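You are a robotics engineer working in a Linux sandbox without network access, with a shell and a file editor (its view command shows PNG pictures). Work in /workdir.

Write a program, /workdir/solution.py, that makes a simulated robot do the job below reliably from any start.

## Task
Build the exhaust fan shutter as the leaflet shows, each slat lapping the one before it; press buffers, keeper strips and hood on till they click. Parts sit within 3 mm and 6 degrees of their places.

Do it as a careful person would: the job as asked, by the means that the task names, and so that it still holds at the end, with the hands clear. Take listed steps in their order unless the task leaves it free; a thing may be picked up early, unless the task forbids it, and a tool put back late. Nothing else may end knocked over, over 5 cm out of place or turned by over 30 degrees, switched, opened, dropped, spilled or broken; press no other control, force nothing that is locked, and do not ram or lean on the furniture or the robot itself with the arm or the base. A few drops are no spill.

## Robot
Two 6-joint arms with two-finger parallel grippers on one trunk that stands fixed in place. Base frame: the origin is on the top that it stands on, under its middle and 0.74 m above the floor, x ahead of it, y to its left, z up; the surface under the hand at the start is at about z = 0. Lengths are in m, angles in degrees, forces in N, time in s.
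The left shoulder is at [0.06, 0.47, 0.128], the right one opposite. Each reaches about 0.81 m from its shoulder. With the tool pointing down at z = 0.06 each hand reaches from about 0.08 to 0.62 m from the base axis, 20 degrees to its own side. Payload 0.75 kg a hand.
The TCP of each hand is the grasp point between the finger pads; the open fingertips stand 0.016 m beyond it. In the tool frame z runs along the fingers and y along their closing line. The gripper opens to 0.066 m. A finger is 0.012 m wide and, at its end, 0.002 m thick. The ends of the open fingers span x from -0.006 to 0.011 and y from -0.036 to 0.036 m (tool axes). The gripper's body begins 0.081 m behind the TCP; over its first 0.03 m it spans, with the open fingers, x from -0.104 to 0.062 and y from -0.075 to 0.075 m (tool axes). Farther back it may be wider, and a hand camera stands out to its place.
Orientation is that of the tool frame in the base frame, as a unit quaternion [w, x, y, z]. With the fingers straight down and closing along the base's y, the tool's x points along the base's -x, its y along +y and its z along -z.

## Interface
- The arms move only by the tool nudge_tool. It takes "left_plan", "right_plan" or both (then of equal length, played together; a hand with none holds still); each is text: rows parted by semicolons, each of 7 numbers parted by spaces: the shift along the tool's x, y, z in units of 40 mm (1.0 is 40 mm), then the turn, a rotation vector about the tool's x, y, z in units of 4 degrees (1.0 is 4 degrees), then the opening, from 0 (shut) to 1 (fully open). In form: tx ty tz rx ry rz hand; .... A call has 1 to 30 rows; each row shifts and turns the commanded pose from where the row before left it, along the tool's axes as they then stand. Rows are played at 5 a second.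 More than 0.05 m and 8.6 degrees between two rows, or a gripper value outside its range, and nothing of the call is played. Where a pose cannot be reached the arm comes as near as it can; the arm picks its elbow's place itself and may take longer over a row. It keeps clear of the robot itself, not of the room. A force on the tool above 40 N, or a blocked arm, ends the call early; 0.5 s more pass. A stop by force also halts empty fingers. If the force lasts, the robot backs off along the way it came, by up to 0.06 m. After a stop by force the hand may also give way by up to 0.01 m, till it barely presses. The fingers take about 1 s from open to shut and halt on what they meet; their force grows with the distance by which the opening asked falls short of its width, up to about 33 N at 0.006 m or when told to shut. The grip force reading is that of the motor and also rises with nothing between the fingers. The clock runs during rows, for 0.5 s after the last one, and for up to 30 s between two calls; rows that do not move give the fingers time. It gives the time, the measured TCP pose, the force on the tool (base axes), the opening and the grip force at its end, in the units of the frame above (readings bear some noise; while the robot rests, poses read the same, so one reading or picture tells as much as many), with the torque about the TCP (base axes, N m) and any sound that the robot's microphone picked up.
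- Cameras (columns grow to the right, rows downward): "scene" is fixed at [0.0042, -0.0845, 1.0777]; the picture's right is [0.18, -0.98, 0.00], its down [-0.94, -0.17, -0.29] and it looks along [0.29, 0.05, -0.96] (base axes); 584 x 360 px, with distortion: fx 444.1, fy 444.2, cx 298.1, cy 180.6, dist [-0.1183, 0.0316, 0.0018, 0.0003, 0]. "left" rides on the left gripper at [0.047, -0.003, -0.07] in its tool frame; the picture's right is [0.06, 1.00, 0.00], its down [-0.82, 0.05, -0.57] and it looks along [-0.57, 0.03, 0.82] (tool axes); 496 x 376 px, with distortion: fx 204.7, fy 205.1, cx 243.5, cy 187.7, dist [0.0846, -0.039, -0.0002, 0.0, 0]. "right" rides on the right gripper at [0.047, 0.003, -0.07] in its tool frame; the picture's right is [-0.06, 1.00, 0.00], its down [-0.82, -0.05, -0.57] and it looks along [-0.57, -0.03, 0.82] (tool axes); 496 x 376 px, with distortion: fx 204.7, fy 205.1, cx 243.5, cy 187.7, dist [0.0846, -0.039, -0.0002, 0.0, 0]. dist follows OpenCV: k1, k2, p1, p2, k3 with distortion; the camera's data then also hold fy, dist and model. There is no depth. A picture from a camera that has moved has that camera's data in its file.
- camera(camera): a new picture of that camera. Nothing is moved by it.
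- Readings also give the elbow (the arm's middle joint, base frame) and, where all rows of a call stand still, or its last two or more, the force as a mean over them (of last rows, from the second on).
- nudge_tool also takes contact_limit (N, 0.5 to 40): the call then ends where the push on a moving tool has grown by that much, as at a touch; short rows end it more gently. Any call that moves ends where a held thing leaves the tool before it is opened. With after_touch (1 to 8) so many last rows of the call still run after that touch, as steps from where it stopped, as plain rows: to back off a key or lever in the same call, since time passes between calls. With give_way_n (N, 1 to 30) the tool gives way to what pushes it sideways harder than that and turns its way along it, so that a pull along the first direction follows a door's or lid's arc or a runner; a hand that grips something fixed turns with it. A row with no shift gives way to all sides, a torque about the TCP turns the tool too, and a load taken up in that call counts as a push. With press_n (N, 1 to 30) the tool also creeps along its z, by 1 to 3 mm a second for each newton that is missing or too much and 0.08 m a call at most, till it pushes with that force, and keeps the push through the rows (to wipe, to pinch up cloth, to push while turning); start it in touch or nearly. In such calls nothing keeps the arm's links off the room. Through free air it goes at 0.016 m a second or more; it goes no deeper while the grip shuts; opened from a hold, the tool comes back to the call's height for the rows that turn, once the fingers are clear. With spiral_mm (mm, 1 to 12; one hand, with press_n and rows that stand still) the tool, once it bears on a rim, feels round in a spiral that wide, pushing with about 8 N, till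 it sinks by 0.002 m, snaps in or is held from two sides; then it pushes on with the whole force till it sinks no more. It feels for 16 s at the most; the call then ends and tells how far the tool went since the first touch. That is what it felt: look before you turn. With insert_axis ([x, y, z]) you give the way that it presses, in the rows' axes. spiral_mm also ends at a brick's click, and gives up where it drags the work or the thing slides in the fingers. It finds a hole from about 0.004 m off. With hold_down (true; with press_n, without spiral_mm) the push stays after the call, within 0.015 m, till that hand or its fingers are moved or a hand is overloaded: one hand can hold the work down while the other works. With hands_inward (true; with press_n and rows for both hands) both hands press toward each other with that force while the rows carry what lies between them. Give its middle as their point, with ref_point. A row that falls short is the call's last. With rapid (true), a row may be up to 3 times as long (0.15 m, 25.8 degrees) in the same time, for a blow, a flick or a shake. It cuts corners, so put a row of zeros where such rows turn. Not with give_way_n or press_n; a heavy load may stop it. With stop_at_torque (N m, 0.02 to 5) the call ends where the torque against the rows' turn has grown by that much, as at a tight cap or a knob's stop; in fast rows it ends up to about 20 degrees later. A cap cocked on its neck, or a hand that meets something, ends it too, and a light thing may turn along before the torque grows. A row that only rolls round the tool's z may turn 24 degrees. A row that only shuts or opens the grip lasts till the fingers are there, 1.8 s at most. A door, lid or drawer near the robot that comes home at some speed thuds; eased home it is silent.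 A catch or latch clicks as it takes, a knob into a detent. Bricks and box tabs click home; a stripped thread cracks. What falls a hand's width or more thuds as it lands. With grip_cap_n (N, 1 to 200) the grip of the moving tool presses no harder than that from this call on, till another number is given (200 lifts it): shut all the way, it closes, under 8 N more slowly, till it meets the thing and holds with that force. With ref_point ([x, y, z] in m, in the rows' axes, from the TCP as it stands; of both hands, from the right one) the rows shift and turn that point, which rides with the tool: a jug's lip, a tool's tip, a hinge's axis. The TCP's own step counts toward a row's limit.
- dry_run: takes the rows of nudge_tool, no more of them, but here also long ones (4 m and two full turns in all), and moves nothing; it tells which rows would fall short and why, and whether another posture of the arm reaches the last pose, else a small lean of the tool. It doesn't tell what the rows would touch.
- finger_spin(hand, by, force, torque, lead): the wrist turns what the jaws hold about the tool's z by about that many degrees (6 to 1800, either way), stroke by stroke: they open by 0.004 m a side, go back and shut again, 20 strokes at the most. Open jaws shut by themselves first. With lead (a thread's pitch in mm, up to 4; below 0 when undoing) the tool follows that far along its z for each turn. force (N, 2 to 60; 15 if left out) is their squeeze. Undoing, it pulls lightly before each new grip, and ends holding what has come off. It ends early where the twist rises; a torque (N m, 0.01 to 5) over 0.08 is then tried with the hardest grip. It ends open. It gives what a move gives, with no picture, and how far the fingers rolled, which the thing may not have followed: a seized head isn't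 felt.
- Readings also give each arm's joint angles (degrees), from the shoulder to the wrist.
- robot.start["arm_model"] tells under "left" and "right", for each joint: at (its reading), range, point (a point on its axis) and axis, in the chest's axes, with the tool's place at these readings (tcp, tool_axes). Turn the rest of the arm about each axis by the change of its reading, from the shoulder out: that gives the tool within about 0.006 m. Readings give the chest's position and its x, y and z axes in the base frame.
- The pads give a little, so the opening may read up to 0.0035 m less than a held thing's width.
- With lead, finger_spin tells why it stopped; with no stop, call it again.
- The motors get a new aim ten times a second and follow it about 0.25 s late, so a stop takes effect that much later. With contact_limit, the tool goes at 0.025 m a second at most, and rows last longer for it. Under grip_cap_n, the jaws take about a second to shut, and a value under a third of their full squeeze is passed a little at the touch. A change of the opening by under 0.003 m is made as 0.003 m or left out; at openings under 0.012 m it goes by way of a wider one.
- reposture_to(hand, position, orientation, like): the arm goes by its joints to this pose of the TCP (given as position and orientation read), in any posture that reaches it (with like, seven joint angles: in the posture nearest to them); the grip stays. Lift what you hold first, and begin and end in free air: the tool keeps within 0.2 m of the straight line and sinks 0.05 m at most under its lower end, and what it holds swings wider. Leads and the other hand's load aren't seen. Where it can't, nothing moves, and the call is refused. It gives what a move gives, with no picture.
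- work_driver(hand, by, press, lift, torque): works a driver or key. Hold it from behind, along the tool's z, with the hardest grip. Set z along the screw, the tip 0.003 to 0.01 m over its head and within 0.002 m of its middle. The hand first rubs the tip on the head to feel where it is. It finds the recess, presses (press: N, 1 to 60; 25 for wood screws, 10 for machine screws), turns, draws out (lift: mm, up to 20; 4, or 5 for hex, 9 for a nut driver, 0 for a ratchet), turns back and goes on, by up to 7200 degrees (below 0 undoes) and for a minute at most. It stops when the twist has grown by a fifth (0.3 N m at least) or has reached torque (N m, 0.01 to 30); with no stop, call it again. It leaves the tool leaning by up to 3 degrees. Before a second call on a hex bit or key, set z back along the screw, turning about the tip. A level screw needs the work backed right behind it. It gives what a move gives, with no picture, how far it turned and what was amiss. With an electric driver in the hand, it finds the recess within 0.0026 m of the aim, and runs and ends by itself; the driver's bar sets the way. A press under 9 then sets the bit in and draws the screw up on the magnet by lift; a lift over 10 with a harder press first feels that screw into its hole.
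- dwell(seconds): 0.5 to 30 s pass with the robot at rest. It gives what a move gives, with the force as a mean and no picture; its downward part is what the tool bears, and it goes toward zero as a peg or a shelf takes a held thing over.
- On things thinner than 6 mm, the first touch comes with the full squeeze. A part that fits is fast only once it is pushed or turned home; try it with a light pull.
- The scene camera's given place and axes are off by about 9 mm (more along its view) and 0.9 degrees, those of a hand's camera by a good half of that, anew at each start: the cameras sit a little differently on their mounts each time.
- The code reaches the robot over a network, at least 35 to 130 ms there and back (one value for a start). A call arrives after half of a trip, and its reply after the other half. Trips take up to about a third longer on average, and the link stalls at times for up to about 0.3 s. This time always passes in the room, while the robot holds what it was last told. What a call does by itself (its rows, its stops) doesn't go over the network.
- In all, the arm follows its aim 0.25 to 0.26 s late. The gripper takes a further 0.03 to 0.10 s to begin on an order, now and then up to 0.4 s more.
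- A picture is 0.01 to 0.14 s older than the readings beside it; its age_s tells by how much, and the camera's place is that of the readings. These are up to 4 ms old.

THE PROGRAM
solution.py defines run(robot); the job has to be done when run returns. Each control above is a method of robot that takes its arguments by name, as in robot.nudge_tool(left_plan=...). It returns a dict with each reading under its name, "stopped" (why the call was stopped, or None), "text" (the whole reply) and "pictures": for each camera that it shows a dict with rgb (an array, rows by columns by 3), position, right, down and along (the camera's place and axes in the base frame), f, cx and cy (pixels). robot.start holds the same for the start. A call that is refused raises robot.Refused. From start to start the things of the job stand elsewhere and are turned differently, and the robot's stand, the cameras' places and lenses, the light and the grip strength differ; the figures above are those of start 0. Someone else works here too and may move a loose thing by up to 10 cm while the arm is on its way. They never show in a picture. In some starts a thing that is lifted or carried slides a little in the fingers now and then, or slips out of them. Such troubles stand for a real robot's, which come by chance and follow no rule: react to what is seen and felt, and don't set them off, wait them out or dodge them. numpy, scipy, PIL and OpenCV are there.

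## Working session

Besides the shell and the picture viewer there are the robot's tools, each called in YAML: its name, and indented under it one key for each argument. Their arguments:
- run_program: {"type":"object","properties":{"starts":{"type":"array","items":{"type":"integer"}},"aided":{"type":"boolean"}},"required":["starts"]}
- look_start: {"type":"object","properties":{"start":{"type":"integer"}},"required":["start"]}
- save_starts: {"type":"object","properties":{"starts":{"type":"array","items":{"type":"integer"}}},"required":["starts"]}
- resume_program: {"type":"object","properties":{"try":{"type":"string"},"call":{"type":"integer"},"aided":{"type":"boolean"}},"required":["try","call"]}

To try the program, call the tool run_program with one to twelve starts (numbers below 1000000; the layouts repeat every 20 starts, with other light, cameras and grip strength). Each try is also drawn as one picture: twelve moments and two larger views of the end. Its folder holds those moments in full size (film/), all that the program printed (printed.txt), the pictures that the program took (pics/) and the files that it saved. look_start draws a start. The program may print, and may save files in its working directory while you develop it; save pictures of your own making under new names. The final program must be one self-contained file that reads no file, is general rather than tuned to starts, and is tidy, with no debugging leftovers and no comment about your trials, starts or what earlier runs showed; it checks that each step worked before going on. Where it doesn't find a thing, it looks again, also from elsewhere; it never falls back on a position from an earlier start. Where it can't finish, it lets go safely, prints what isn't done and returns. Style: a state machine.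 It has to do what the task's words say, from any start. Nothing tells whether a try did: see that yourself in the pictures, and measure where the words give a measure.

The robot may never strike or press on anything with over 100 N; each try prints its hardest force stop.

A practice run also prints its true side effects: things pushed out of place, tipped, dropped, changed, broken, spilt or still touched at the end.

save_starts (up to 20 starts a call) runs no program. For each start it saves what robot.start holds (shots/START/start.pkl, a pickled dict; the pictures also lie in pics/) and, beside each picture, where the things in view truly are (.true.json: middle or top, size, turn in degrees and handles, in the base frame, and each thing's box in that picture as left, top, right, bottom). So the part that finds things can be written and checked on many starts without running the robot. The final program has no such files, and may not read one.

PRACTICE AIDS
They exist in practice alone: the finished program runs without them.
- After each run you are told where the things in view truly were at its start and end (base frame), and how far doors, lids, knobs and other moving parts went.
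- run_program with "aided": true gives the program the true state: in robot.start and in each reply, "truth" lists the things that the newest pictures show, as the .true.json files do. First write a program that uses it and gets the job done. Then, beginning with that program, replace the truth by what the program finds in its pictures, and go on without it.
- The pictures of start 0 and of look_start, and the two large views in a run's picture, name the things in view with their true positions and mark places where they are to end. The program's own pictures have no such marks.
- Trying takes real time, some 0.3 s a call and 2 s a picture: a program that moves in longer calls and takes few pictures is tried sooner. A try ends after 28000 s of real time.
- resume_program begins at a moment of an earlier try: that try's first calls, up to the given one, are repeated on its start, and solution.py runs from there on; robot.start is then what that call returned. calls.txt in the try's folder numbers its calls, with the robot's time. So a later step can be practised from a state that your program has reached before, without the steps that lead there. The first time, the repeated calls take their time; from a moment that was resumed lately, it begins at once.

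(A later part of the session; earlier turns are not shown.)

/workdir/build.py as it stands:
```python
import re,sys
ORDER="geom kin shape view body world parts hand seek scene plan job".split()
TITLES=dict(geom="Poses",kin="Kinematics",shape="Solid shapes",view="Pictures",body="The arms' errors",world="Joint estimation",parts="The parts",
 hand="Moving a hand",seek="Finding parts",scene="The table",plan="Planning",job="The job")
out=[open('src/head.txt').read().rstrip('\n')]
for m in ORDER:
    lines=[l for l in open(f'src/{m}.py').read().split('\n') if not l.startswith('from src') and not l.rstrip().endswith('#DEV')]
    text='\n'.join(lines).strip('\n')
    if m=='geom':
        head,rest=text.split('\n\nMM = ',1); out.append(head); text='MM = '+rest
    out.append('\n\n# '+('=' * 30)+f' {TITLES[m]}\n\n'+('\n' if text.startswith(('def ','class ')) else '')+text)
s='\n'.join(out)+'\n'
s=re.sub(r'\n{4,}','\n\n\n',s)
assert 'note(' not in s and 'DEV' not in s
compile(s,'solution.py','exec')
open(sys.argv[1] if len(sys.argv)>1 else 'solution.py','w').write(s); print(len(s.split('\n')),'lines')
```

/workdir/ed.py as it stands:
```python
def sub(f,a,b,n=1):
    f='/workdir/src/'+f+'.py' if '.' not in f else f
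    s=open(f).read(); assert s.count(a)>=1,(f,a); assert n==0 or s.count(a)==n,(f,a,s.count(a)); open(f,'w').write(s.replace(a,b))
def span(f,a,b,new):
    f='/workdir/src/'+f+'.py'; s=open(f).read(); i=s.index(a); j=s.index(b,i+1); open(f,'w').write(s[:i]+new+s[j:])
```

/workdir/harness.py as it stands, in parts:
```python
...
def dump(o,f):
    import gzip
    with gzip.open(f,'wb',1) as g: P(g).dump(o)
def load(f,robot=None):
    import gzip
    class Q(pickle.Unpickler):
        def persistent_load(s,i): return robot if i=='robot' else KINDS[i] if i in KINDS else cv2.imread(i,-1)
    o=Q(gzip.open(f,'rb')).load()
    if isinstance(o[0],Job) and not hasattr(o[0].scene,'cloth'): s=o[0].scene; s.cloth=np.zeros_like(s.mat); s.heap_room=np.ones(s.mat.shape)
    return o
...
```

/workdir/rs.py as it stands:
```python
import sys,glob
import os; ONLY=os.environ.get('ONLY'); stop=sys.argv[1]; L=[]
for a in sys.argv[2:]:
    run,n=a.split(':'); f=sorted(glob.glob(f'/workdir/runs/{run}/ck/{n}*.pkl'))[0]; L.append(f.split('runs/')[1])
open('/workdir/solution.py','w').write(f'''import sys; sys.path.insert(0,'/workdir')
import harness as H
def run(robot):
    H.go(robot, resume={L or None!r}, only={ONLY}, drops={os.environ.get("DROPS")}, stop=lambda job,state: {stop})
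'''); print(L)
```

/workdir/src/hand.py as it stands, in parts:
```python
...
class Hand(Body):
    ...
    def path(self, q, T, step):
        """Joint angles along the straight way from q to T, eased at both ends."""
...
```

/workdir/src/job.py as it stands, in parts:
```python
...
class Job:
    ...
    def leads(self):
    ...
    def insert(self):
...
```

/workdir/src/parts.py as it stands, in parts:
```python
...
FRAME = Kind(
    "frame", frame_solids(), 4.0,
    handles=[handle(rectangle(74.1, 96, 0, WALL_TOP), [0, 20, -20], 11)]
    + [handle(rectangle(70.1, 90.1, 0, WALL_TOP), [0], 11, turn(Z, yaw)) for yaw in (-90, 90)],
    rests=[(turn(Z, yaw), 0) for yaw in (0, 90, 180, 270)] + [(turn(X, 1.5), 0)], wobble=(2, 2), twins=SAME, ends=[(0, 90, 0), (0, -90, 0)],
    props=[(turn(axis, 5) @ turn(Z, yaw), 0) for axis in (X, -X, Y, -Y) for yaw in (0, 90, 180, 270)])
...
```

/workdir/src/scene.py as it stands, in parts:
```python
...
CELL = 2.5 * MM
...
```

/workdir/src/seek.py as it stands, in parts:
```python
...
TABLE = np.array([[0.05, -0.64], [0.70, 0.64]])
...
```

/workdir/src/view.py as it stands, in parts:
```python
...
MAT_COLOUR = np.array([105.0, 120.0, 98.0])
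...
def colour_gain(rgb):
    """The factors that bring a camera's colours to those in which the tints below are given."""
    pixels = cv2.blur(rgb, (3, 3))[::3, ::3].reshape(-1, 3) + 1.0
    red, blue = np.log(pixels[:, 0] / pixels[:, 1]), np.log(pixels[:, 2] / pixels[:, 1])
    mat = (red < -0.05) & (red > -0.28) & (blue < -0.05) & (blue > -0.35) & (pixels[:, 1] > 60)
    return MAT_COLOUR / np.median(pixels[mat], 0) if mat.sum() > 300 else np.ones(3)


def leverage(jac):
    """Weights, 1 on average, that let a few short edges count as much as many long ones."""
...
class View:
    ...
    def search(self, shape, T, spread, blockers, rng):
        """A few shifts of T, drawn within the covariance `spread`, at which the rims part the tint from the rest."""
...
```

View /workdir/runs/047_start805/film.png

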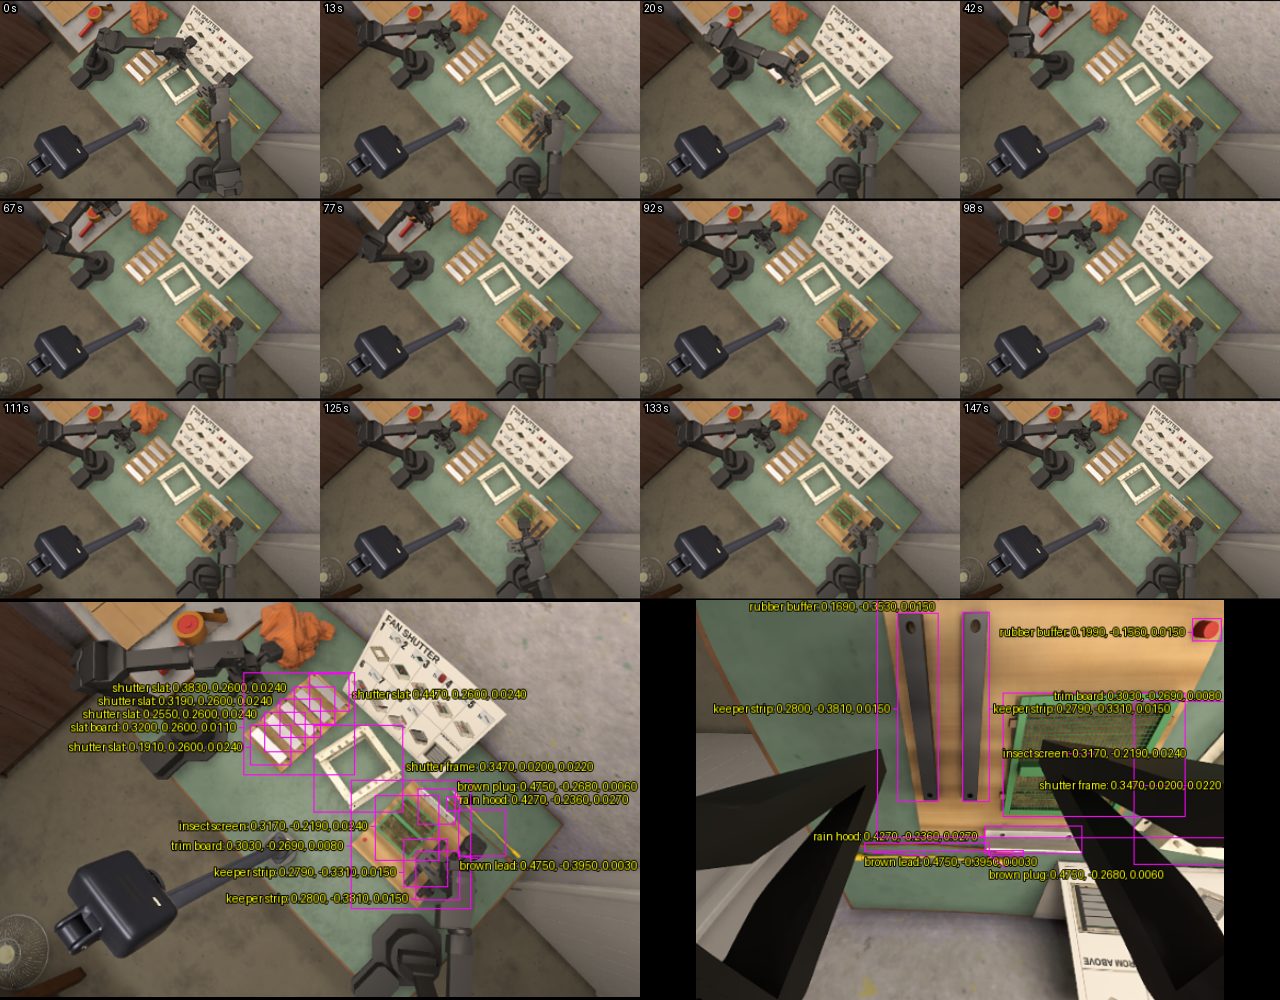

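```bash
cd /workdir; cp solution.py old/solution_047.py; cp -r src old/src_047; python rs.py "job.setbacks>=2 or state=='calibrate'"; cat solution.py; cat src/scene.py
```

```text
[]
import sys; sys.path.insert(0,'/workdir')
import harness as H
def run(robot):
    H.go(robot, resume=None, only=None, drops=None, stop=lambda job,state: job.setbacks>=2 or state=='calibrate')
from src.seek import *

CELL = 2.5 * MM
MAT_TOP = 1.5 * MM
CLUTTER_TOP = 0.022
HEAP_TOP = 0.13
LEAFLET_LEAN = 0.47
SLACK = spread(0.8, 0.8, 0.4, 0.4)
FRAME_BULK = Shape([box(-109, 109, -99, 99, 0, 6, ""), box(-93, 93, -99, 99, 0, 44, "")])


class Scene:
    """What is known of the table: the frame with the parts seated in it, the bare ground, the leaflet and any heap of cloth."""

    def __init__(self, world):
        self.world, self.frame, self.frame_misses = world, None, 0
        self.seated, self.riders, self.assembly = [], [], FRAME.shape
        self.spots = grid(*TABLE, CELL)
        self.mat, self.board, self.paper, self.cloth, self.screen = np.zeros((5,) + self.spots.shape[:2], np.float32)
        self.heap_room = np.ones(self.spots.shape[:2])
        # For each y of the chart: the x of the line of the leaflet's foot, and how far to the side the leaflet is.
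        self.leaflet_foot, self.leaflet_aside = np.full((2, self.spots.shape[1]), 9.0)

    def add_seated(self, kind, T):
        self.seated.append((kind, T))
        solids = [moved(solid, at) for part, at in self.seated for solid in part.solids]
        self.riders, self.assembly = [(Shape(solids), None)], Shape(FRAME.solids + solids)

    @property
    def frame_lost(self):
        return self.frame_misses > 1

    def over_frame(self, points, margin=0.0):
        if self.frame is None:
            return np.zeros(points.shape[:-1], bool)
        local = (points[..., :2] - self.frame.T[:2, 3]) @ self.frame.T[:2, :2]
        return np.all(np.abs(local) < FRAME.size[:2] / 2 + margin, -1)

    def chart(self, view):
        """Notes where a view shows bare mat, bare board, paper, cloth and the screen. What earlier views showed there fades."""
        for layer, tint, level in ((self.mat, "mat", MAT_TOP), (self.board, "wood", BOARD_TOP), (self.paper, "pale", 0),
                                   (self.cloth, "cloth", 0.01), (self.screen, "green", 0.02)):
            found, seen = tint_at(view, tint, self.spots, level)
            if layer is self.screen:
                found = cv2.morphologyEx(cv2.medianBlur(found * seen, 3), cv2.MORPH_CLOSE, np.ones((27, 27)))
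            if self.frame:
                near = seen & self.over_frame(self.spots, 0.07)
                eye, *spots = apply(inv(self.frame.T), np.vstack([view.camera[:3, 3], np.insert(self.spots[near], 2, level, 1)]))
                seen[near] = FRAME_BULK.cast(eye, np.reshape(spots, (-1, 3)) - eye)[0] > 1
            layer[seen] = np.maximum(0.7 * layer, found)[seen]
            layer[self.over_frame(self.spots, 3 * MM)] = tint == "mat"

    def chart_anew(self, views):
        for layer in (self.mat, self.board, self.paper, self.cloth, self.screen):
            layer[:] = 0
        for view in views:
            self.chart(view)
        blobs = label(cv2.blur(self.cloth, (7, 7)) > 0.5)[0]
        heap = (blobs > 0) & (np.bincount(blobs.ravel())[blobs] * CELL ** 2 > 0.05 ** 2)
        if heap.any():
            self.heap_room = (distance_transform_edt(~heap) - distance_transform_edt(heap)) * CELL
        on_table = np.maximum(self.mat, self.board).sum(0) * CELL > 0.05
        sheet = cv2.blur(self.paper * (np.maximum(self.mat, self.board) < 0.5) * on_table, (9, 9)) > 0.35
        sheet = cv2.morphologyEx(sheet.astype(np.uint8), cv2.MORPH_CLOSE, np.ones((9, 9)))
        sheet = cv2.morphologyEx(sheet, cv2.MORPH_OPEN, np.ones((33, 49)))
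        if sheet.any():
            rows = np.nonzero(sheet.any(0))[0]
            foot, y = self.spots[sheet.argmax(0), 0, 0][rows], self.spots[0, :, 1]
            lines = [x + slope * (y - y[row]) for x, row in zip(foot[::4], rows[::4]) for slope in np.arange(-0.15, 0.16, 0.01)]
            self.leaflet_foot = max(lines, key=lambda line: ramp(np.abs(line[rows] - foot), 4 * MM, 0).sum())
            self.leaflet_aside = distance_transform_edt(~sheet.any(0)) * CELL

    def cells(self, points):
        return tuple(np.clip(np.round((points[:, :2] - TABLE[0]) / CELL).astype(int), 0, np.array(self.mat.shape) - 1).T)

    def ground(self, points, clutter=CLUTTER_TOP):
        """The height of what lies under some points, the frame left aside; `clutter` where no bare ground was seen."""
        mat, board, screen = (ramp(layer[self.cells(points)], 0.15, 0.45) for layer in (self.mat, self.board, self.screen))
        return np.maximum(board * BOARD_TOP + (1 - board) * (1 - mat) * clutter, screen * CLUTTER_TOP)

    def open_space(self):
        """How far each cell is from the boards and the screen."""
        taken = cv2.morphologyEx((np.maximum(self.board, self.screen) > 0.4).astype(np.uint8), cv2.MORPH_OPEN, np.ones((3, 3)))
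        return (cv2.distanceTransform(1 - taken, cv2.DIST_L2, 5) - cv2.distanceTransform(taken, cv2.DIST_L2, 5)) * CELL

    def leaflet_room(self, points):
        row = self.cells(points)[1]
        room = self.leaflet_foot[row] + LEAFLET_LEAN * points[:, 2] - points[:, 0]
        return np.where(self.leaflet_aside[row] > 0, np.maximum(room, self.leaflet_aside[row]), room)

    def elbow_room(self, points):
        """How far points stay from the tall things."""
        heap = np.maximum(self.heap_room[self.cells(points)] - 0.025, points[:, 2] - HEAP_TOP)
        return np.min([self.leaflet_room(points) - 6 * MM, heap, post_room(points) + 0.02], 0)

    def room(self, points, clutter=CLUTTER_TOP):
        """How far points stay from everything."""
        room = points[:, 2] - self.ground(points, clutter)
        near = self.over_frame(points, 0.01)
        if near.any():
            built = self.assembly.clearance(apply(inv(self.frame.T), points[near]))
            room[near] = np.minimum(room[near], np.maximum(built, points[near, 2] - FRAME.size[2] - 0.03))
        return np.minimum(room, self.elbow_room(points))

    def near_frame(self, kind, point):
        """Whether a part with its middle at a point may lie on the frame."""
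        return kind is not FRAME and self.over_frame(point, kind.size[0] / 2 + 0.005)

    def support(self, kind, yaw, spot):
        """How a part comes to lie on the frame and the ground round it: how it is tipped, and how high the foot of its middle is."""
        under = footprint(kind.size[:2] / 2 - 3 * MM)
        local = apply(inv(self.frame.T), spot * (1, 1, 0) + under @ turn(Z, yaw).T)
        heights = np.maximum(5 * (1 - self.assembly.cast(5 * Z, local - 5 * Z)[0]), 3 * MM)
        slopes = grid((-0.4, -0.4), (0.41, 0.41), 0.025).reshape(-1, 2) * (kind.size[:2] > 0.1)
        levels = (heights - slopes @ under[:, :2].T).max(1)
        best = np.argmin(levels + 0.01 * np.linalg.norm(slopes, axis=1))
        return rot(turn(Z, yaw) @ (slopes[best, 1], -slopes[best, 0], 0)), levels[best]

    def lies(self, view, lead, R):
        """The ways in which the part of a lead can lie, turned by R: on the ground, or on the frame. Each is a turn and a middle."""
        kind, eye = lead.kind, view.camera[:3, 3]

        def middle(foot):
            return eye + (lead.point - eye) * (eye[2] - foot - np.ptp(kind.shape.corners @ R[2]) / 2) / (eye[2] - lead.point[2])

        ways = [(R, middle(0 if kind is FRAME else 0.007))]
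        if self.near_frame(kind, lead.point):
            foot = self.support(kind, lead.yaw, middle(0.025))[1]
            tip, foot = self.support(kind, lead.yaw, middle(foot))
            ways += [(tip @ R, middle(foot))] * bool(foot > 0.012)
        return ways

    def has_room(self, kind, T):
        """Whether a loose part can be at T: not sunk into the table or the frame, and not where another one is seated."""
        if kind is FRAME:
            return True
        core = apply(inv(self.frame.T) @ T, kind.middle + np.linspace(-0.4, 0.4, 9)[:, None] * kind.size * X)
        taken = any(np.linalg.norm(apply(at, part.middle) - core[4]) < 0.007 for part, at in self.seated)
        return not taken and core[4, 2] > -4 * MM and np.mean(self.assembly.clearance(core) < -2.5 * MM) < 0.3

    def blockers(self, view, kind):
        """What may hide a thing of this kind in a view."""
        return self.riders if kind is FRAME else [(self.assembly, inv(view.camera) @ self.frame.T)]

    def guise(self, view, kind):
        """The shape by which a kind is sought, and what may hide it. The frame is sought with all that is seated in it."""
        return (self.assembly, []) if kind is FRAME else (kind.shape, self.blockers(view, kind))

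    def loose_leads(self, view, kind, near=None):
        return [lead for lead in leads(view, kind, self.guise(view, kind)[0], self.leaflet_room, near) if self.is_loose(lead)]

    def is_loose(self, lead):
        """Whether a lead is on the table, and not on the robot or another tall thing."""
        if np.any(lead.point[:2] < TABLE[0] + 0.045) or np.any(lead.point[:2] > TABLE[1] - 0.045) or post_room(lead.point[None])[0] < 0:
            return False
        return self.elbow_room(lead.point[None])[0] > (0.05 if lead.kind is FRAME else -0.01)

    def discount(self, view):
        """Keeps the frame and the seated parts in a view from being taken for loose ones."""
        if self.frame:
            view.discount(self.assembly, inv(view.camera) @ self.frame.T)
        return view

    def agree(self, views, kind, place):
        """Fits a kind in some views at once, from a rough place. Returns how well it explains them, and its pose."""
        def fit_in(view, doubt):
            (seen, slack), (shape, blockers) = self.world.expect(view, Place(T, SLACK)), self.guise(view, kind)
            return view.fit(shape, seen, doubt + slack, blockers), slack

        T, doubt = place.T, place.doubt
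        for view in views:
            into = both(view.camera[:3, :3].T)
            fit, slack = fit_in(view, into @ doubt @ into.T)
            if fit is None:
                return 0, T
            told = into.T @ np.linalg.solve(fit.information @ slack + np.eye(6), fit.information) @ into
            doubt = np.linalg.inv(np.linalg.inv(doubt) + told)
            T = nudged(T, doubt @ told @ gap(view.camera @ fit.measured, T))
        fits = [fit_in(view, 0)[0] for view in views[len(views) == 1:]]
        score = np.mean([merit(view, kind, fit) for view, fit in zip(views, fits or [fit])])
        return score - oddness(kind, T) - 0.3 * (not self.has_room(kind, T)), T

    def first_guess(self, view, lead, lax):
        """How the part of a lead lies, as far as one view tells. How far it is from the camera is known the least."""
        kind, eye, best = lead.kind, view.camera[:3, 3], (-np.inf, None)
        askew = lax > 1 or self.near_frame(kind, lead.point)
        for rests, lax in [(kind.rests, lax)] + [(kind.props, max(lax, 2))] * bool(askew):
            for R, _ in rests if best[0] < 0.78 else ():
                for way, middle in self.lies(view, lead, turn(Z, lead.yaw) @ R):
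                    place = resting(kind, way, middle, np.sqrt(lax) * (1.5 if kind is BUFFER else 4), lax)
                    ray = (middle - eye) / (eye - middle)[2]
                    place.doubt[:3, :3] += (lax * 9 * MM) ** 2 * np.outer(ray, ray) * (kind is not FRAME or leaning(kind, way))
                    best = max(best, self.agree([view], kind, place), key=lambda guess: guess[0])
        return best

    def weigh(self, views, kind, poses):
        """The ways in which a part can lie at or like some poses, each with how well it explains some views; the best first."""
        ways = [(T[:3, :3], apply(T, kind.middle)) for T in poses]
        ways += [(R, apply(poses[0], kind.middle)) for R in other_rests(kind, poses[0])]
        return sorted((self.agree(views, kind, resting(kind, R, middle, 4, 2)) for R, middle in ways), key=lambda guess: -guess[0])

    def find(self, view, kind, place, blockers):
        T, cov = self.world.expect(view, place)
        fit = view.fit(kind.shape, T, 2 * cov, self.blockers(view, kind) + list(blockers), 0.76)
        note("  sight", kind.name, view, kind, fit, T)  #DEV
        if fit and kind is FRAME and fit.count < 130 and len(self.seated) > 5:
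            # Where little of the frame itself shows, what is seated in it tells whether the right edges were taken.
            whole = max(view.fit(self.assembly, T, 2 * cov, blockers),
                        view.refine(self.assembly, T, 2 * cov, blockers, gap(fit.T, T)), key=worth)
            ahead = apply(inv(fit.T), T[2, 3] * np.array([[0, -0.4, 1], [0, 0.4, 1]]))
            if whole and np.abs(apply(whole.T, ahead) - apply(fit.T, ahead)).max() > 1.3 * MM:
                fit = whole
                note("  whole", kind.name, view, kind, fit, T)  #DEV
        return fit if fit and fit.count >= 15 else None

    def adopt(self, views, kind, T):
        """The place of a part that some views show at T. The arms learn from them."""
        near, place = (resting(kind, T[:3, :3], apply(T, kind.middle), shift) for shift in (2, 15))
        for view, fit in [(view, self.find(view, kind, near, ())) for view in views]:
            if worth(fit) > 0.68:
                self.world.add(view, place, fit)
        return near if place.slot is None else place

    def sight(self, view, kind, place, least=0.68, blockers=()):
        """Looks for a thing at its place in a view, and learns from it. Tells whether it was there."""
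        fit = self.find(view, kind, place, blockers)
        if worth(fit) > least:
            self.world.add(view, place, fit)
        return worth(fit) > least

    def whereabouts(self, view, blockers):
        """Places at which to look for the frame, each with how unlikely it is: where it was, then farther and farther off."""
        yield 0, self.frame
        yield 0.06, standing(self.frame.T, 8, 4)
        for shift in 0.035 * np.array([0 * X, X, -X, Y, -Y]):
            T, cov = self.world.expect(view, standing(pose(p=shift) @ self.frame.T, 20, 10))
            fit = view.fit(self.assembly, T, 2 * cov, blockers)
            if worth(fit) > 0.68:
                yield 0.12, standing(view.camera @ fit.T, 8, 4)

    def sight_frame(self, view, blockers=()):
        """Finds the frame in a view, close by or a little way off. A view in which it is hidden says nothing against it."""
        if len(view.edges(FRAME.shape, self.world.expect(view, self.frame)[0], self.riders + list(blockers), FRAME.shape.spacing)[0]) < 20:
            return True
        best = 0.57, None, None
        for cost, place in self.whereabouts(view, blockers):
            fit = self.find(view, FRAME, place, blockers)
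            best = max(best, (worth(fit) - cost, place, fit), key=lambda option: option[0])
            if best[0] > 0.7:
                break
        _, place, fit = best
        self.frame_misses = 0 if fit else self.frame_misses + 1
        if fit:
            self.frame = place if place is self.frame else standing(view.camera @ fit.T, 8, 4)
            self.world.add(view, self.frame, fit)
        return bool(fit)

    def touch_frame(self):
        """The frame has been touched and may have crept."""
        self.frame = standing(self.frame.T, 2, 1)
```

run_program:
  starts: [805]
  aided: false

```text
start 805: the program ran to its end; ended at 66 s after 32 calls; force stops 0; side effects: none; picture: runs/048_start805/film.png
truly, at the start (base frame, m): shutter frame middle [0.347, 0.02, 0.022], turned -100.0 degrees; shutter slat middle [0.191, 0.26, 0.024], turned -90.0 degrees; shutter slat middle [0.255, 0.26, 0.024], turned -90.0 degrees; shutter slat middle [0.319, 0.26, 0.024], turned -90.0 degrees; shutter slat middle [0.383, 0.26, 0.024], turned -90.0 degrees; shutter slat middle [0.447, 0.26, 0.024], turned -90.0 degrees; insect screen middle [0.317, -0.219, 0.024], turned -89.0 degrees; keeper strip middle [0.279, -0.331, 0.015], turned -89.0 degrees; keeper strip middle [0.28, -0.381, 0.015], turned -89.0 degrees; rain hood middle [0.427, -0.236, 0.027], turned -89.0 degrees; leaflet middle [0.593, 0.029, 0.133], turned -90.0 degrees; slat board middle [0.32, 0.26, 0.011], turned -90.0 degrees; trim board middle [0.303, -0.269, 0.008], turned -89.0 degrees; brown plug middle [0.475, -0.268, 0.006], turned 0.0 degrees; yellow plug middle [0.504, -0.268, 0.006], turned 0.0 degrees; brown lead middle [0.475, -0.395, 0.003]
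truly, at the end (base frame, m): shutter frame middle [0.347, 0.02, 0.022], turned -100.0 degrees; shutter slat middle [0.191, 0.26, 0.024], turned -90.0 degrees; shutter slat middle [0.255, 0.26, 0.024], turned -90.0 degrees; shutter slat middle [0.319, 0.26, 0.024], turned -90.0 degrees; shutter slat middle [0.383, 0.26, 0.024], turned -90.0 degrees; shutter slat middle [0.447, 0.26, 0.024], turned -90.0 degrees; insect screen middle [0.317, -0.219, 0.024], turned -89.0 degrees; rubber buffer middle [0.199, -0.156, 0.015], turned 84.0 degrees; rubber buffer middle [0.169, -0.353, 0.015], turned -12.0 degrees; keeper strip middle [0.279, -0.331, 0.015], turned -89.0 degrees; keeper strip middle [0.28, -0.381, 0.015], turned -89.0 degrees; rain hood middle [0.427, -0.236, 0.027], turned -89.0 degrees; slat board middle [0.32, 0.26, 0.011], turned -90.0 degrees; trim board middle [0.303, -0.269, 0.008], turned -89.0 degrees; orange work shirt middle [0.502, 0.492, 0.044], its own corners (two of the hem, then the upper outer ends) [[0.51, 0.398, 0.003], [0.483, 0.503, 0.002], [0.631, 0.411, 0.012], [0.443, 0.423, 0.001]], the middle of its top edge [0.534, 0.602, 0.004], 12% lying open; brown plug middle [0.475, -0.268, 0.006], turned 0.0 degrees
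27 frame, find: not found
32 frame, find: not found
end: seated 0 calls 32 t 65.5 real 92 cpu 17 MB 227
```

View /workdir/runs/047_start808/film.png

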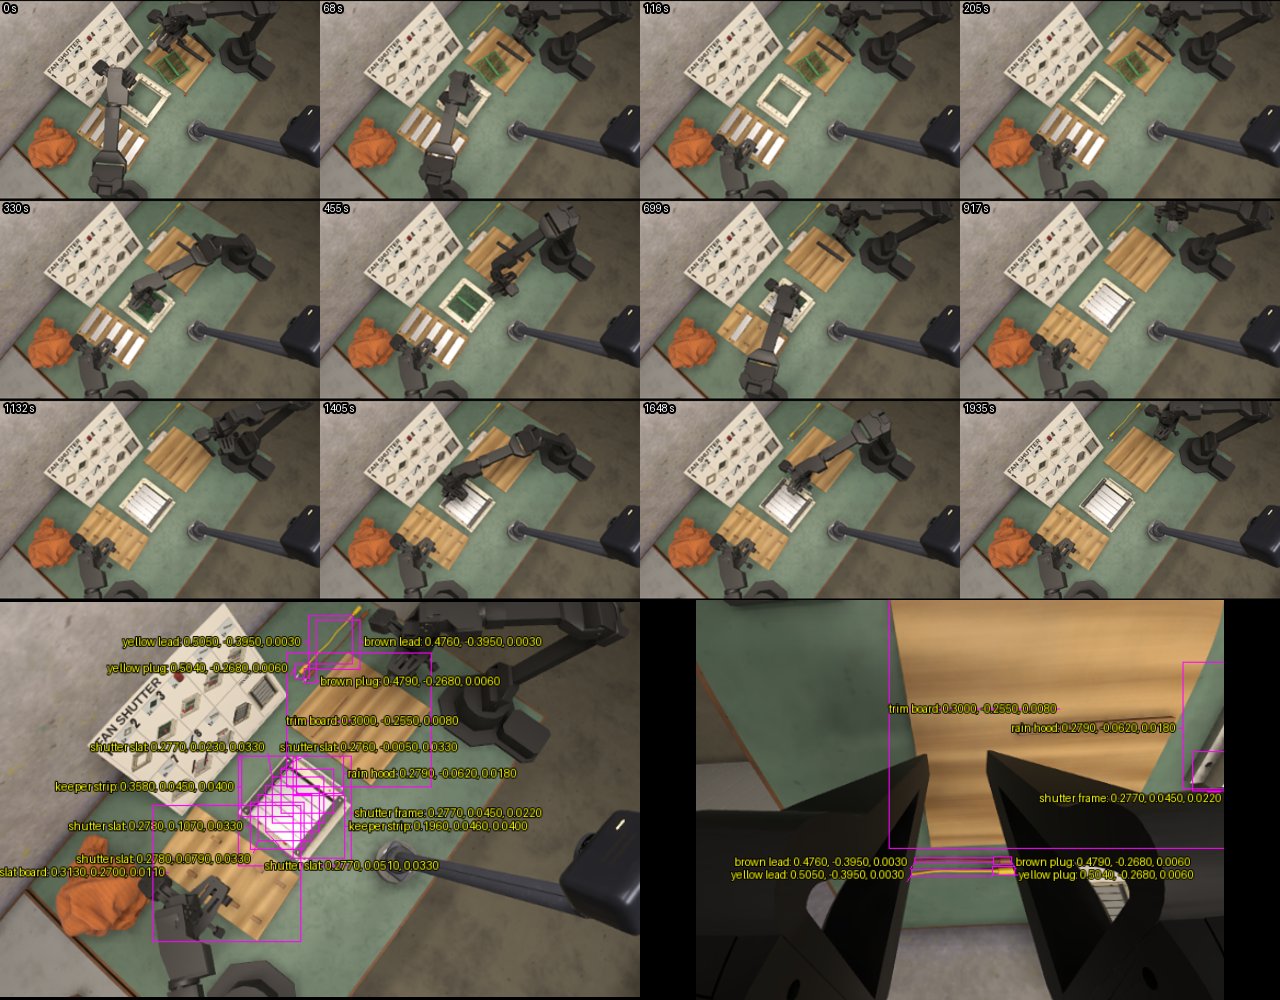

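```bash
cd /workdir; python build.py; ls runs/048_start805/ck; cat runs/048_start805/detail.txt | cut -c1-200; cat > t80.py <<'EOF'
import sys,glob
from harness import *
f=sorted(glob.glob('runs/048_start805/ck/*find*'))[0]
job,state=load(f)
s=job.scene
print(s.leaflet_foot[::40], s.leaflet_aside[::40])
def im(a): return (np.clip(a,0,1)*255).astype(np.uint8)
on_table = np.maximum(s.mat, s.board).sum(0) * CELL > 0.05
sheet = cv2.blur(s.paper * (np.maximum(s.mat, s.board) < 0.5) * on_table, (9, 9)) > 0.35
sheet1 = cv2.morphologyEx(sheet.astype(np.uint8), cv2.MORPH_CLOSE, np.ones((9, 9)))
sheet2 = cv2.morphologyEx(sheet1, cv2.MORPH_OPEN, np.ones((33, 49)))
a=np.dstack([im(s.paper),im(s.mat),im(s.board)])
b=np.dstack([im(sheet),im(sheet1),im(sheet2)])
for j in range(a.shape[1]):
    i=int((s.leaflet_foot[j]-TABLE[0][0])/CELL)
    if 0<=i<a.shape[0]: a[i,j]=255
cv2.imwrite('v/m.png',cv2.resize(np.vstack([a[::-1,::-1],b[::-1,::-1]]),None,fx=2,fy=2,interpolation=0))
print(job.hands[0].gain,job.hands[1].gain)
for v in job.views: print([(l.point.round(3),l.yaw,round(l.score,2)) for l in leads(v,FRAME,FRAME.shape,lambda p:np.ones(len(p)))][:3])
EOF
python t80.py
```

```text
2287 lines
0000_begin.pkl
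0001_survey.pkl
0022_find.pkl
0027_recover.pkl
0029_survey.pkl
0032_find.pkl
0032_recover.pkl
0 STATE begin frame 0 t=0.0 real=0
1 STATE survey frame 0 t=3.5 real=3
22 STATE find frame 0 t=29.9 real=41
22   leads [(0.27, [0.266, 0.488])]
22   vantage left 5 (0, 15, 27, 0, np.float64(0.28))
25   examine frame 0.377 0 0.358 [36, 36, 36, 33, 32, 32] at [296, 535, 22] 88 0
25   vantage left 4 (0, 0, 27, 0, np.float64(0.28))
27   examine frame 0.334 0 0.316 [34, 33, 33, 33, 32, 31, 29] at [296, 523, 22] -90 0
27 PRINT frame, find: not found
27 STATE recover frame 0 t=49.9 real=76
29 STATE survey frame 0 t=59.9 real=86
32 STATE find frame 0 t=65.5 real=92
32   leads []
32 PRINT frame, find: not found
32 STATE recover frame 0 t=65.5 real=92
[0.11 0.11 0.1  0.1  0.1  0.09 0.09 0.08 0.08 0.08 0.07 0.07 0.06] [0.15 0.05 0.   0.   0.05 0.   0.   0.   0.   0.   0.   0.05 0.15]
[1. 1. 1.] [1.19 1.18 1.18]
[(array([0.33, 0.01, 0.03]), np.float64(78.0), np.float32(0.46)), (array([ 0.47, -0.1 ,  0.03]), np.float64(174.0), np.float32(0.3))]
[(array([0.34, 0.01, 0.03]), np.float64(78.0), np.float32(0.46))]
[(array([ 0.42, -0.64,  0.03]), np.float64(90.0), np.float32(0.4))]
[(array([ 0.28, -0.64,  0.03]), np.float64(90.0), np.float32(0.37)), (array([ 0.7 , -0.41,  0.03]), np.float64(0.0), np.float32(0.32))]
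[(array([ 0.48, -0.28,  0.03]), np.float64(0.0), np.float32(0.29)), (array([ 0.31, -0.25,  0.03]), np.float64(0.0), np.float32(0.28))]
[(array([0.05, 0.23, 0.03]), np.float64(0.0), np.float32(0.36))]
[(array([0.38, 0.06, 0.03]), np.float64(0.0), np.float32(0.31)), (array([0.4 , 0.21, 0.03]), np.float64(84.0), np.float32(0.27))]
[(array([0.47, 0.29, 0.03]), np.float64(0.0), np.float32(0.27))]
[(array([0.41, 0.28, 0.03]), np.float64(84.0), np.float32(0.31))]
[(array([0.05, 0.25, 0.03]), np.float64(0.0), np.float32(0.31))]
```

View /workdir/v/m.png

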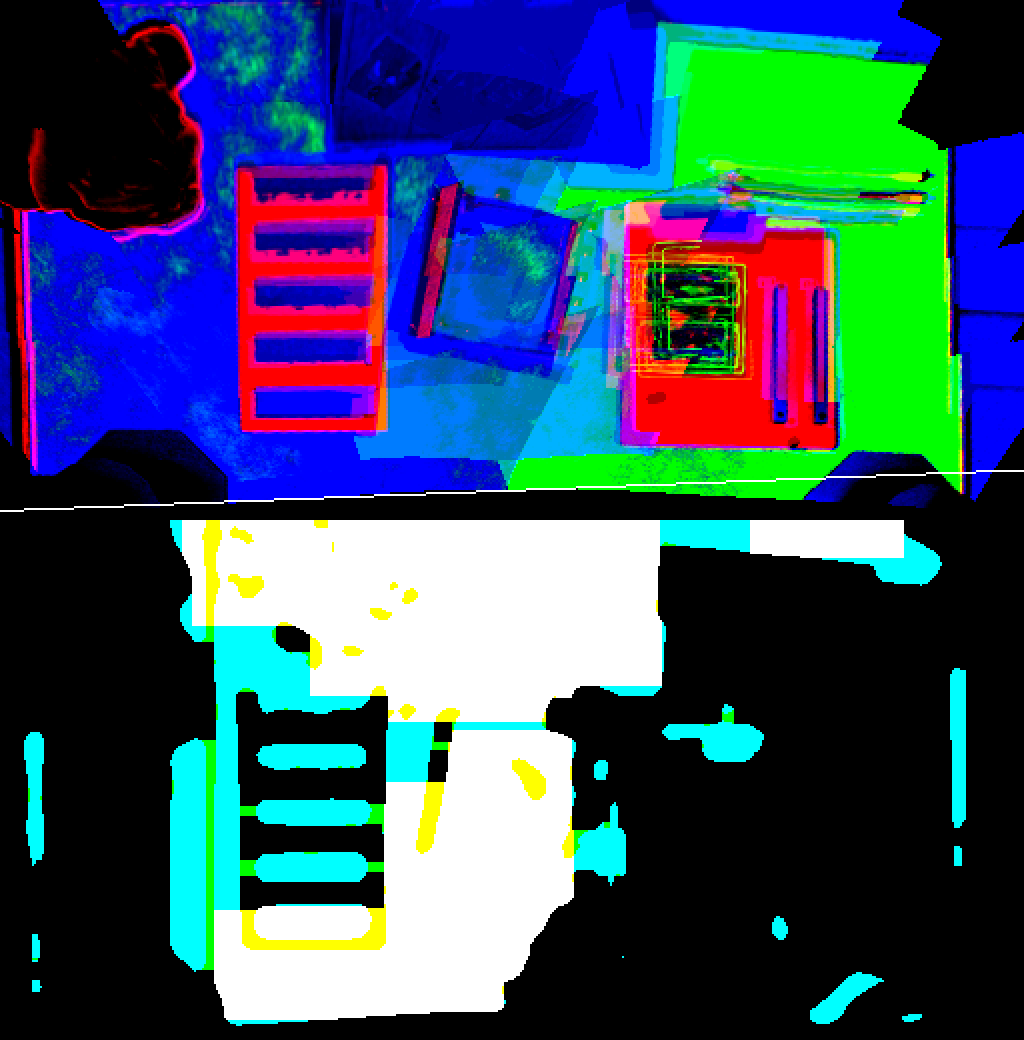

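```bash
cd /workdir; cat > t81.py <<'EOF'
import glob,re,cv2,numpy as np,pickle
from src.view import *
np.set_printoptions(precision=3,suppress=True,linewidth=200)
files={}
for f in sorted(glob.glob('runs/*/pics/000_left.png'))+sorted(glob.glob('shots/*/pics/000_left.png')):
    m=re.search(r'start(\d+)/|shots/(\d+)/',f); n=int(m.group(1) or m.group(2))
    import os
    if os.path.exists(f.replace('left','scene')) and os.path.exists(f.replace('left','right')): files.setdefault(n,f)
print(len(files))
pickle.dump(files,open('startfiles.pkl','wb'))
rows=[]
for n,f in files.items():
    for side in('left','right'):
        rgb=cv2.imread(f.replace('left',side))[:,:,::-1].copy()
        pixels = cv2.blur(rgb, (3, 3))[::3, ::3].reshape(-1, 3) + 1.0
        red, blue = np.log(pixels[:, 0] / pixels[:, 1]), np.log(pixels[:, 2] / pixels[:, 1])
        mat = (red < -0.05) & (red > -0.28) & (blue < -0.05) & (blue > -0.35) & (pixels[:, 1] > 60)
        med=np.median(pixels[mat],0) if mat.any() else np.ones(3)
        rows.append((n,side=='left',mat.sum(),np.log(med[0]/med[1]),np.log(med[2]/med[1]),med[1]))
rows=np.array(rows)
print(np.percentile(rows[:,2:],[0,1,5,25,50,75,95,99,100],axis=0))
print(rows[np.argsort(rows[:,2])[:12]])
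print(rows[np.argsort(-rows[:,3])[:12]])
print(rows[np.argsort(rows[:,3])[:6]])
print(rows[np.argsort(rows[:,4])[:6]])
print(rows[np.argsort(-rows[:,4])[:6]])
EOF
python t81.py; sed -n '/def tint/,/def sought/p' src/view.py; python - <<'EOF'
import cv2,numpy as np
d='/workdir/runs/047_start805/pics/'
cv2.imwrite('/workdir/v/m.png',np.hstack([cv2.imread(d+'000_left.png'),cv2.imread(d+'000_right.png')]))
EOF
```

```text
162
[[  31.      -0.248   -0.271   89.   ]
 [3010.18    -0.207   -0.253   96.   ]
 [3656.4     -0.187   -0.236  101.   ]
 [4173.      -0.161   -0.211  111.   ]
 [4569.5     -0.142   -0.197  118.   ]
 [4939.      -0.122   -0.18   125.   ]
 [5437.5     -0.095   -0.157  135.   ]
 [6021.25    -0.076   -0.142  148.31 ]
 [6342.      -0.057   -0.121  156.   ]]
[[ 805.       1.      31.      -0.057   -0.249  109.   ]
 [ 532.       1.    1690.      -0.07    -0.25   104.   ]
 [   1.       1.    2935.      -0.112   -0.195  113.   ]
 [ 808.       0.    2949.      -0.078   -0.257  106.   ]
 [ 503.       1.    3215.      -0.081   -0.235  129.   ]
 [ 304.       0.    3300.      -0.079   -0.271  118.   ]
 [ 520.       1.    3341.      -0.077   -0.271  135.   ]
 [ 806.       0.    3444.      -0.075   -0.254  125.   ]
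 [ 538.       1.    3451.      -0.138   -0.208  101.   ]
 [ 600.       1.    3541.      -0.118   -0.187  117.   ]
 [   1.       0.    3562.      -0.17    -0.221   96.   ]
 [ 418.       1.    3612.      -0.116   -0.201  110.   ]]
[[ 805.       1.      31.      -0.057   -0.249  109.   ]
 [ 532.       1.    1690.      -0.07    -0.25   104.   ]
 [ 806.       0.    3444.      -0.075   -0.254  125.   ]
 [ 602.       1.    4149.      -0.076   -0.215  150.   ]
 [ 520.       1.    3341.      -0.077   -0.271  135.   ]
 [ 808.       0.    2949.      -0.078   -0.257  106.   ]
 [ 304.       0.    3300.      -0.079   -0.271  118.   ]
 [ 503.       1.    3215.      -0.081   -0.235  129.   ]
 [ 412.       1.    3634.      -0.085   -0.217  123.   ]
 [ 801.       1.    3758.      -0.086   -0.211  121.   ]
 [ 523.       1.    4019.      -0.087   -0.234   96.   ]
 [ 513.       1.    3815.      -0.088   -0.204  119.   ]]
[[ 504.       0.    5207.      -0.248   -0.121  123.   ]
 [ 410.       1.    5264.      -0.221   -0.131  106.   ]
 [ 527.       0.    5362.      -0.208   -0.152  128.   ]
 [ 217.       0.    4116.      -0.208   -0.158   96.   ]
 [ 204.       0.    4551.      -0.207   -0.14   107.   ]
 [ 558.       1.    4554.      -0.206   -0.166  118.   ]]
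[[ 304.       0.    3300.      -0.079   -0.271  118.   ]
 [ 520.       1.    3341.      -0.077   -0.271  135.   ]
 [ 808.       0.    2949.      -0.078   -0.257  106.   ]
 [ 806.       0.    3444.      -0.075   -0.254  125.   ]
 [ 532.       1.    1690.      -0.07    -0.25   104.   ]
 [ 805.       1.      31.      -0.057   -0.249  109.   ]]
[[ 504.       0.    5207.      -0.248   -0.121  123.   ]
 [ 410.       1.    5264.      -0.221   -0.131  106.   ]
 [ 546.       1.    4528.      -0.179   -0.136  110.   ]
 [ 204.       0.    4551.      -0.207   -0.14   107.   ]
 [ 514.       1.    4654.      -0.187   -0.147  117.   ]
 [ 512.       1.    3618.      -0.137   -0.148  109.   ]]
    def tint(self, name):
        """How well each pixel fits a tint, from 0 to 1."""
        if name not in self.maps:
            r, g, b = np.moveaxis(self.image, 2, 0)
            red, blue = np.log((r + 8) / (g + 8)), np.log((b + 8) / (g + 8))
            if name == "pale":
                found = ramp(red, -0.07, -0.02) * ramp(red, 0.19, 0.13) * ramp(g, 50, 75) * ramp(blue, -0.42, -0.32)
            elif name == "dark":
                found = ramp(red, 0.2, 0.13) * ramp(g, 170, 130) * ramp(blue, -0.22, -0.15)
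                found = ramp(red, -0.10, -0.05) * np.maximum(found, ramp(g, 45, 32) * ramp(red, 0.7, 0.55))
            elif name == "black":
                found = ramp(g, 75, 50)
            elif name == "green":
                found = ramp(red, -0.24, -0.36)
            elif name == "mat":
                found = ramp(red, -0.03, -0.07) * ramp(red, -0.32, -0.26) * ramp(g, 30, 45)
            elif name == "cloth":
                found = ramp(red, 0.42, 0.5)
            elif name == "red":
                found = ramp(red, 0.5, 0.8) * ramp(red + blue, 0.1, 0.35)
            else:
                found = ramp(red, 0.12, 0.18) * ramp(red, 0.62, 0.52) * ramp(blue, -0.25, -0.33)
            self.maps[name] = (found if self.changes is None or name == "black" else found * self.changes).astype(np.float32)
        return self.maps[name]

    def sought(self, name, blur=0.0):
```

View /workdir/v/m.png

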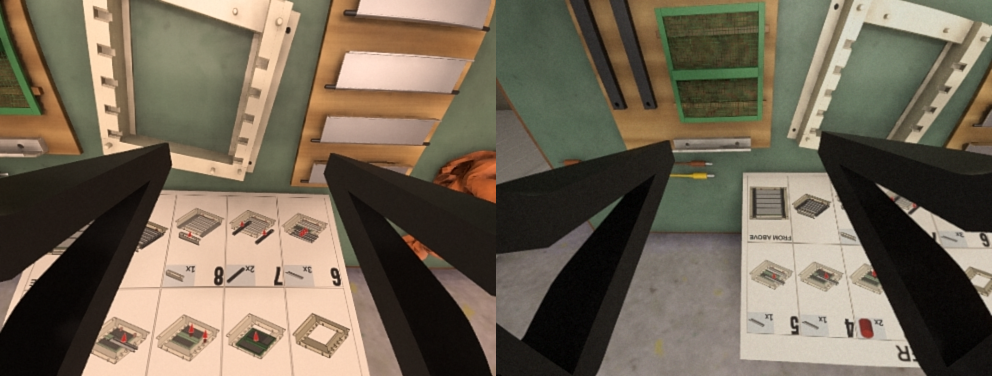

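```bash
cd /workdir; cat > p17.py <<'EOF'
from ed import span
span('view','def colour_gain(rgb):','def leverage(', '''def colour_gain(rgb):
    """The factors that bring a camera's colours to those in which the tints below are given, as told by the green mat.

    A warm or cold cast trades red for blue, so the mat is first sought by the sum of the two."""
    pixels = cv2.blur(rgb, (3, 3))[::3, ::3].reshape(-1, 3) + 1.0
    pixels = pixels[pixels[:, 1] > 55]
    red, blue = np.log(pixels[:, 0] / pixels[:, 1]), np.log(pixels[:, 2] / pixels[:, 1])
    mat = (np.abs(red + blue + 0.36) < 0.14) & (np.abs(red - blue - 0.05) < 0.5)
    for reach in (0.15, 0.1, 0.08):
        if mat.sum() < 300:
            return np.ones(3)
        mat = np.hypot(red - np.median(red[mat]), blue - np.median(blue[mat])) < reach
    return MAT_COLOUR / np.median(pixels[mat], 0)


''')
EOF
python p17.py; cat > t82.py <<'EOF'
import glob,re,cv2,numpy as np,pickle,sys
from src.view import *
sys.path.insert(0,'old'); import solution_047 as O
np.set_printoptions(precision=3,suppress=True,linewidth=200)
files=pickle.load(open('startfiles.pkl','rb'))
rows=[]
for n,f in files.items():
    for side in('left','right'):
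        rgb=cv2.imread(f.replace('left',side))[:,:,::-1].copy()
        g=colour_gain(rgb); o=O.colour_gain(rgb); m=MAT_COLOUR/g
        # other things under the new gain: wood and pale
        p=cv2.blur(rgb,(3,3))[::3,::3].reshape(-1,3)*g+1; p=p[p[:,1]>80]; r,b=np.log(p[:,0]/p[:,1]),np.log(p[:,2]/p[:,1])
        wood=(r>0.2)&(r<0.55)&(b<-0.35); pale=(r>-0.04)&(r<0.2)&(b>-0.3)&(p[:,1]>150)
        rows.append((n,side=='left',np.log(m[0]/m[1]),np.log(m[2]/m[1]),m[1],np.log(g[0]/g[1]*o[1]/o[0]),np.log(g[2]/g[1]*o[1]/o[2]),g[1]/o[1],np.median(r[wood]),np.median(b[wood]),np.median(r[pale]),np.median(b[pale])))
rows=np.array(rows)
print(np.percentile(rows[:,2:],[0,1,5,25,50,75,95,99,100],axis=0))
print(rows[np.argsort(-np.abs(rows[:,5:7]).max(1))[:12]])
print(np.percentile(rows[:,2]+rows[:,3],[0,1,50,99,100]),np.percentile(rows[:,2]-rows[:,3],[0,1,50,99,100]))
# synthetic casts
for n in (805,504,3,801):
  for side in ('left','right'):
    rgb=cv2.imread(files[n].replace('left',side))[:,:,::-1].copy(); g0=colour_gain(rgb); out=[]
    for t,s,k in((0.08,0,1),(-0.08,0,1),(0,0.03,1),(0,-0.03,1),(0,0,0.7),(0,0,1.25)):
        c=np.exp([t+s,0,-t+s])*k; g=colour_gain(np.clip(rgb*c,0,255).astype(np.uint8)); out.append(np.abs(np.log(g*c/g0)).max())
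    print(n,side,np.array(out))
EOF
python t82.py; cat runs/047_start808/printed.txt; ls runs/047_start808/pics | tail -150 | grep png | tr '\n' ' '
```

```text
[[ -0.261  -0.271  89.     -0.124  -0.02    0.967   0.235  -0.477  -0.009  -0.126]
 [ -0.217  -0.247  96.     -0.011  -0.011   0.99    0.242  -0.474   0.007  -0.118]
 [ -0.189  -0.233 101.     -0.009  -0.009   0.992   0.246  -0.465   0.029  -0.114]
 [ -0.161  -0.211 110.75    0.      0.      1.      0.254  -0.452   0.053  -0.107]
 [ -0.144  -0.197 118.      0.      0.      1.      0.261  -0.444   0.06   -0.1  ]
 [ -0.122  -0.179 125.      0.      0.      1.      0.271  -0.435   0.068  -0.086]
 [ -0.094  -0.156 135.85    0.01    0.009   1.008   0.29   -0.425   0.08   -0.063]
 [ -0.068  -0.144 148.31    0.012   0.012   1.01    0.296  -0.413   0.089  -0.056]
 [ -0.009  -0.122 156.      0.016   0.03    1.081   0.3    -0.408   0.098  -0.038]]
[[805.      1.     -0.009  -0.232 111.     -0.124   0.03    1.081   0.246  -0.459   0.036  -0.11 ]
 [532.      1.     -0.048  -0.23  107.     -0.022  -0.02    0.972   0.255  -0.47    0.045  -0.117]
 [503.      1.     -0.065  -0.217 128.     -0.016  -0.018   1.008   0.242  -0.449   0.022  -0.11 ]
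 [559.      0.     -0.212  -0.168 136.      0.016  -0.001   0.993   0.277  -0.429   0.078  -0.087]
 [523.      1.     -0.087  -0.247  96.      0.      0.013   1.      0.254  -0.451   0.055  -0.095]
 [217.      0.     -0.221  -0.158  96.      0.013   0.      1.      0.296  -0.439   0.098  -0.104]
 [504.      0.     -0.261  -0.122 122.      0.013   0.001   1.008   0.293  -0.462   0.073  -0.097]
 [524.      1.     -0.118  -0.201  99.      0.      0.012   1.      0.275  -0.466   0.064  -0.103]
 [403.      0.     -0.161  -0.208 101.      0.      0.012   1.      0.284  -0.427   0.081  -0.072]
 [410.      1.     -0.233  -0.131 106.      0.012   0.      1.      0.266  -0.443   0.073  -0.107]
 [204.      1.     -0.154  -0.188 105.      0.     -0.012   1.      0.257  -0.457   0.065  -0.108]
 [204.      0.     -0.218  -0.151 107.      0.012   0.011   1.      0.289  -0.451   0.089  -0.093]]
[-0.394 -0.391 -0.34  -0.283 -0.241] [-0.139 -0.065  0.055  0.185  0.223]
805 left [0.01  0.005 0.008 0.007 0.01  0.009]
805 right [0.008 0.01  0.008 0.007 0.006 0.009]
504 left [0.012 0.011 0.008 0.004 0.009 0.009]
504 right [0.008 0.009 0.009 0.008 0.007 0.004]
3 left [0.007 0.01  0.009 0.009 0.007 0.008]
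3 right [0.002 0.005 0.003 0.01  0.017 0.012]
801 left [0.017 0.008 0.008 0.008 0.008 0.01 ]
801 right [0.012 0.01  0.01  0.011 0.013 0.01 ]
keeper strip, find: not found
keeper strip, find: not found
keeper strip, find: not found
keeper strip, find: not found
keeper strip, find: not found
keeper strip, find: not found
hood, hand_over: the right arm was stopped: stopped in row 7 (right hand): the held thing left the tool; the commanded pose is now the measured one
hood, hand_over: the right arm was stopped: stopped in row 16 (right hand): the held thing left the tool; the commanded pose is now the measured one
hood, pick: something is in the fingers' way
hood, pick: something is in the fingers' way
hood, pick: something is in the fingers' way
hood, pick: something is in the fingers' way
hood, pick: something is in the fingers' way
hood, pick: something is in the fingers' way
hood, pick: something is in the fingers' way
hood, pick: something is in the fingers' way
hood, pick: something is in the fingers' way
Not done: hood
714_left.png 716_left.png 719_right.png 721_right.png 724_right.png 727_left.png 729_left.png 732_left.png 734_left.png 738_left.png 740_left.png 742_left.png 744_left.png 746_left.png 749_right.png 751_right.png 753_right.png 755_right.png 757_right.png 759_right.png 761_right.png 765_left.png 767_left.png 769_left.png 771_left.png 774_right.png 778_right.png 780_right.png 782_right.png 784_right.png 786_right.png 789_left.png 791_left.png 793_left.png 795_left.png 797_left.png 800_right.png 803_right.png 806_right.png 808_right.png 810_right.png 812_right.png 823_right.png 825_right.png 834_right.png 841_right.png 850_right.png 863_right.png 874_left.png 876_left.png 879_right.png 882_right.png 885_right.png 896_right.png 901_right.png 904_right.png 906_right.png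 916_right.png 921_right.png 924_right.png 926_right.png 936_left.png 939_right.png 941_right.png 943_right.png 952_left.png 955_right.png 957_right.png 959_right.png 974_left.png 977_right.png 980_right.png 992_left.png 994_left.png 996_left.png 
```

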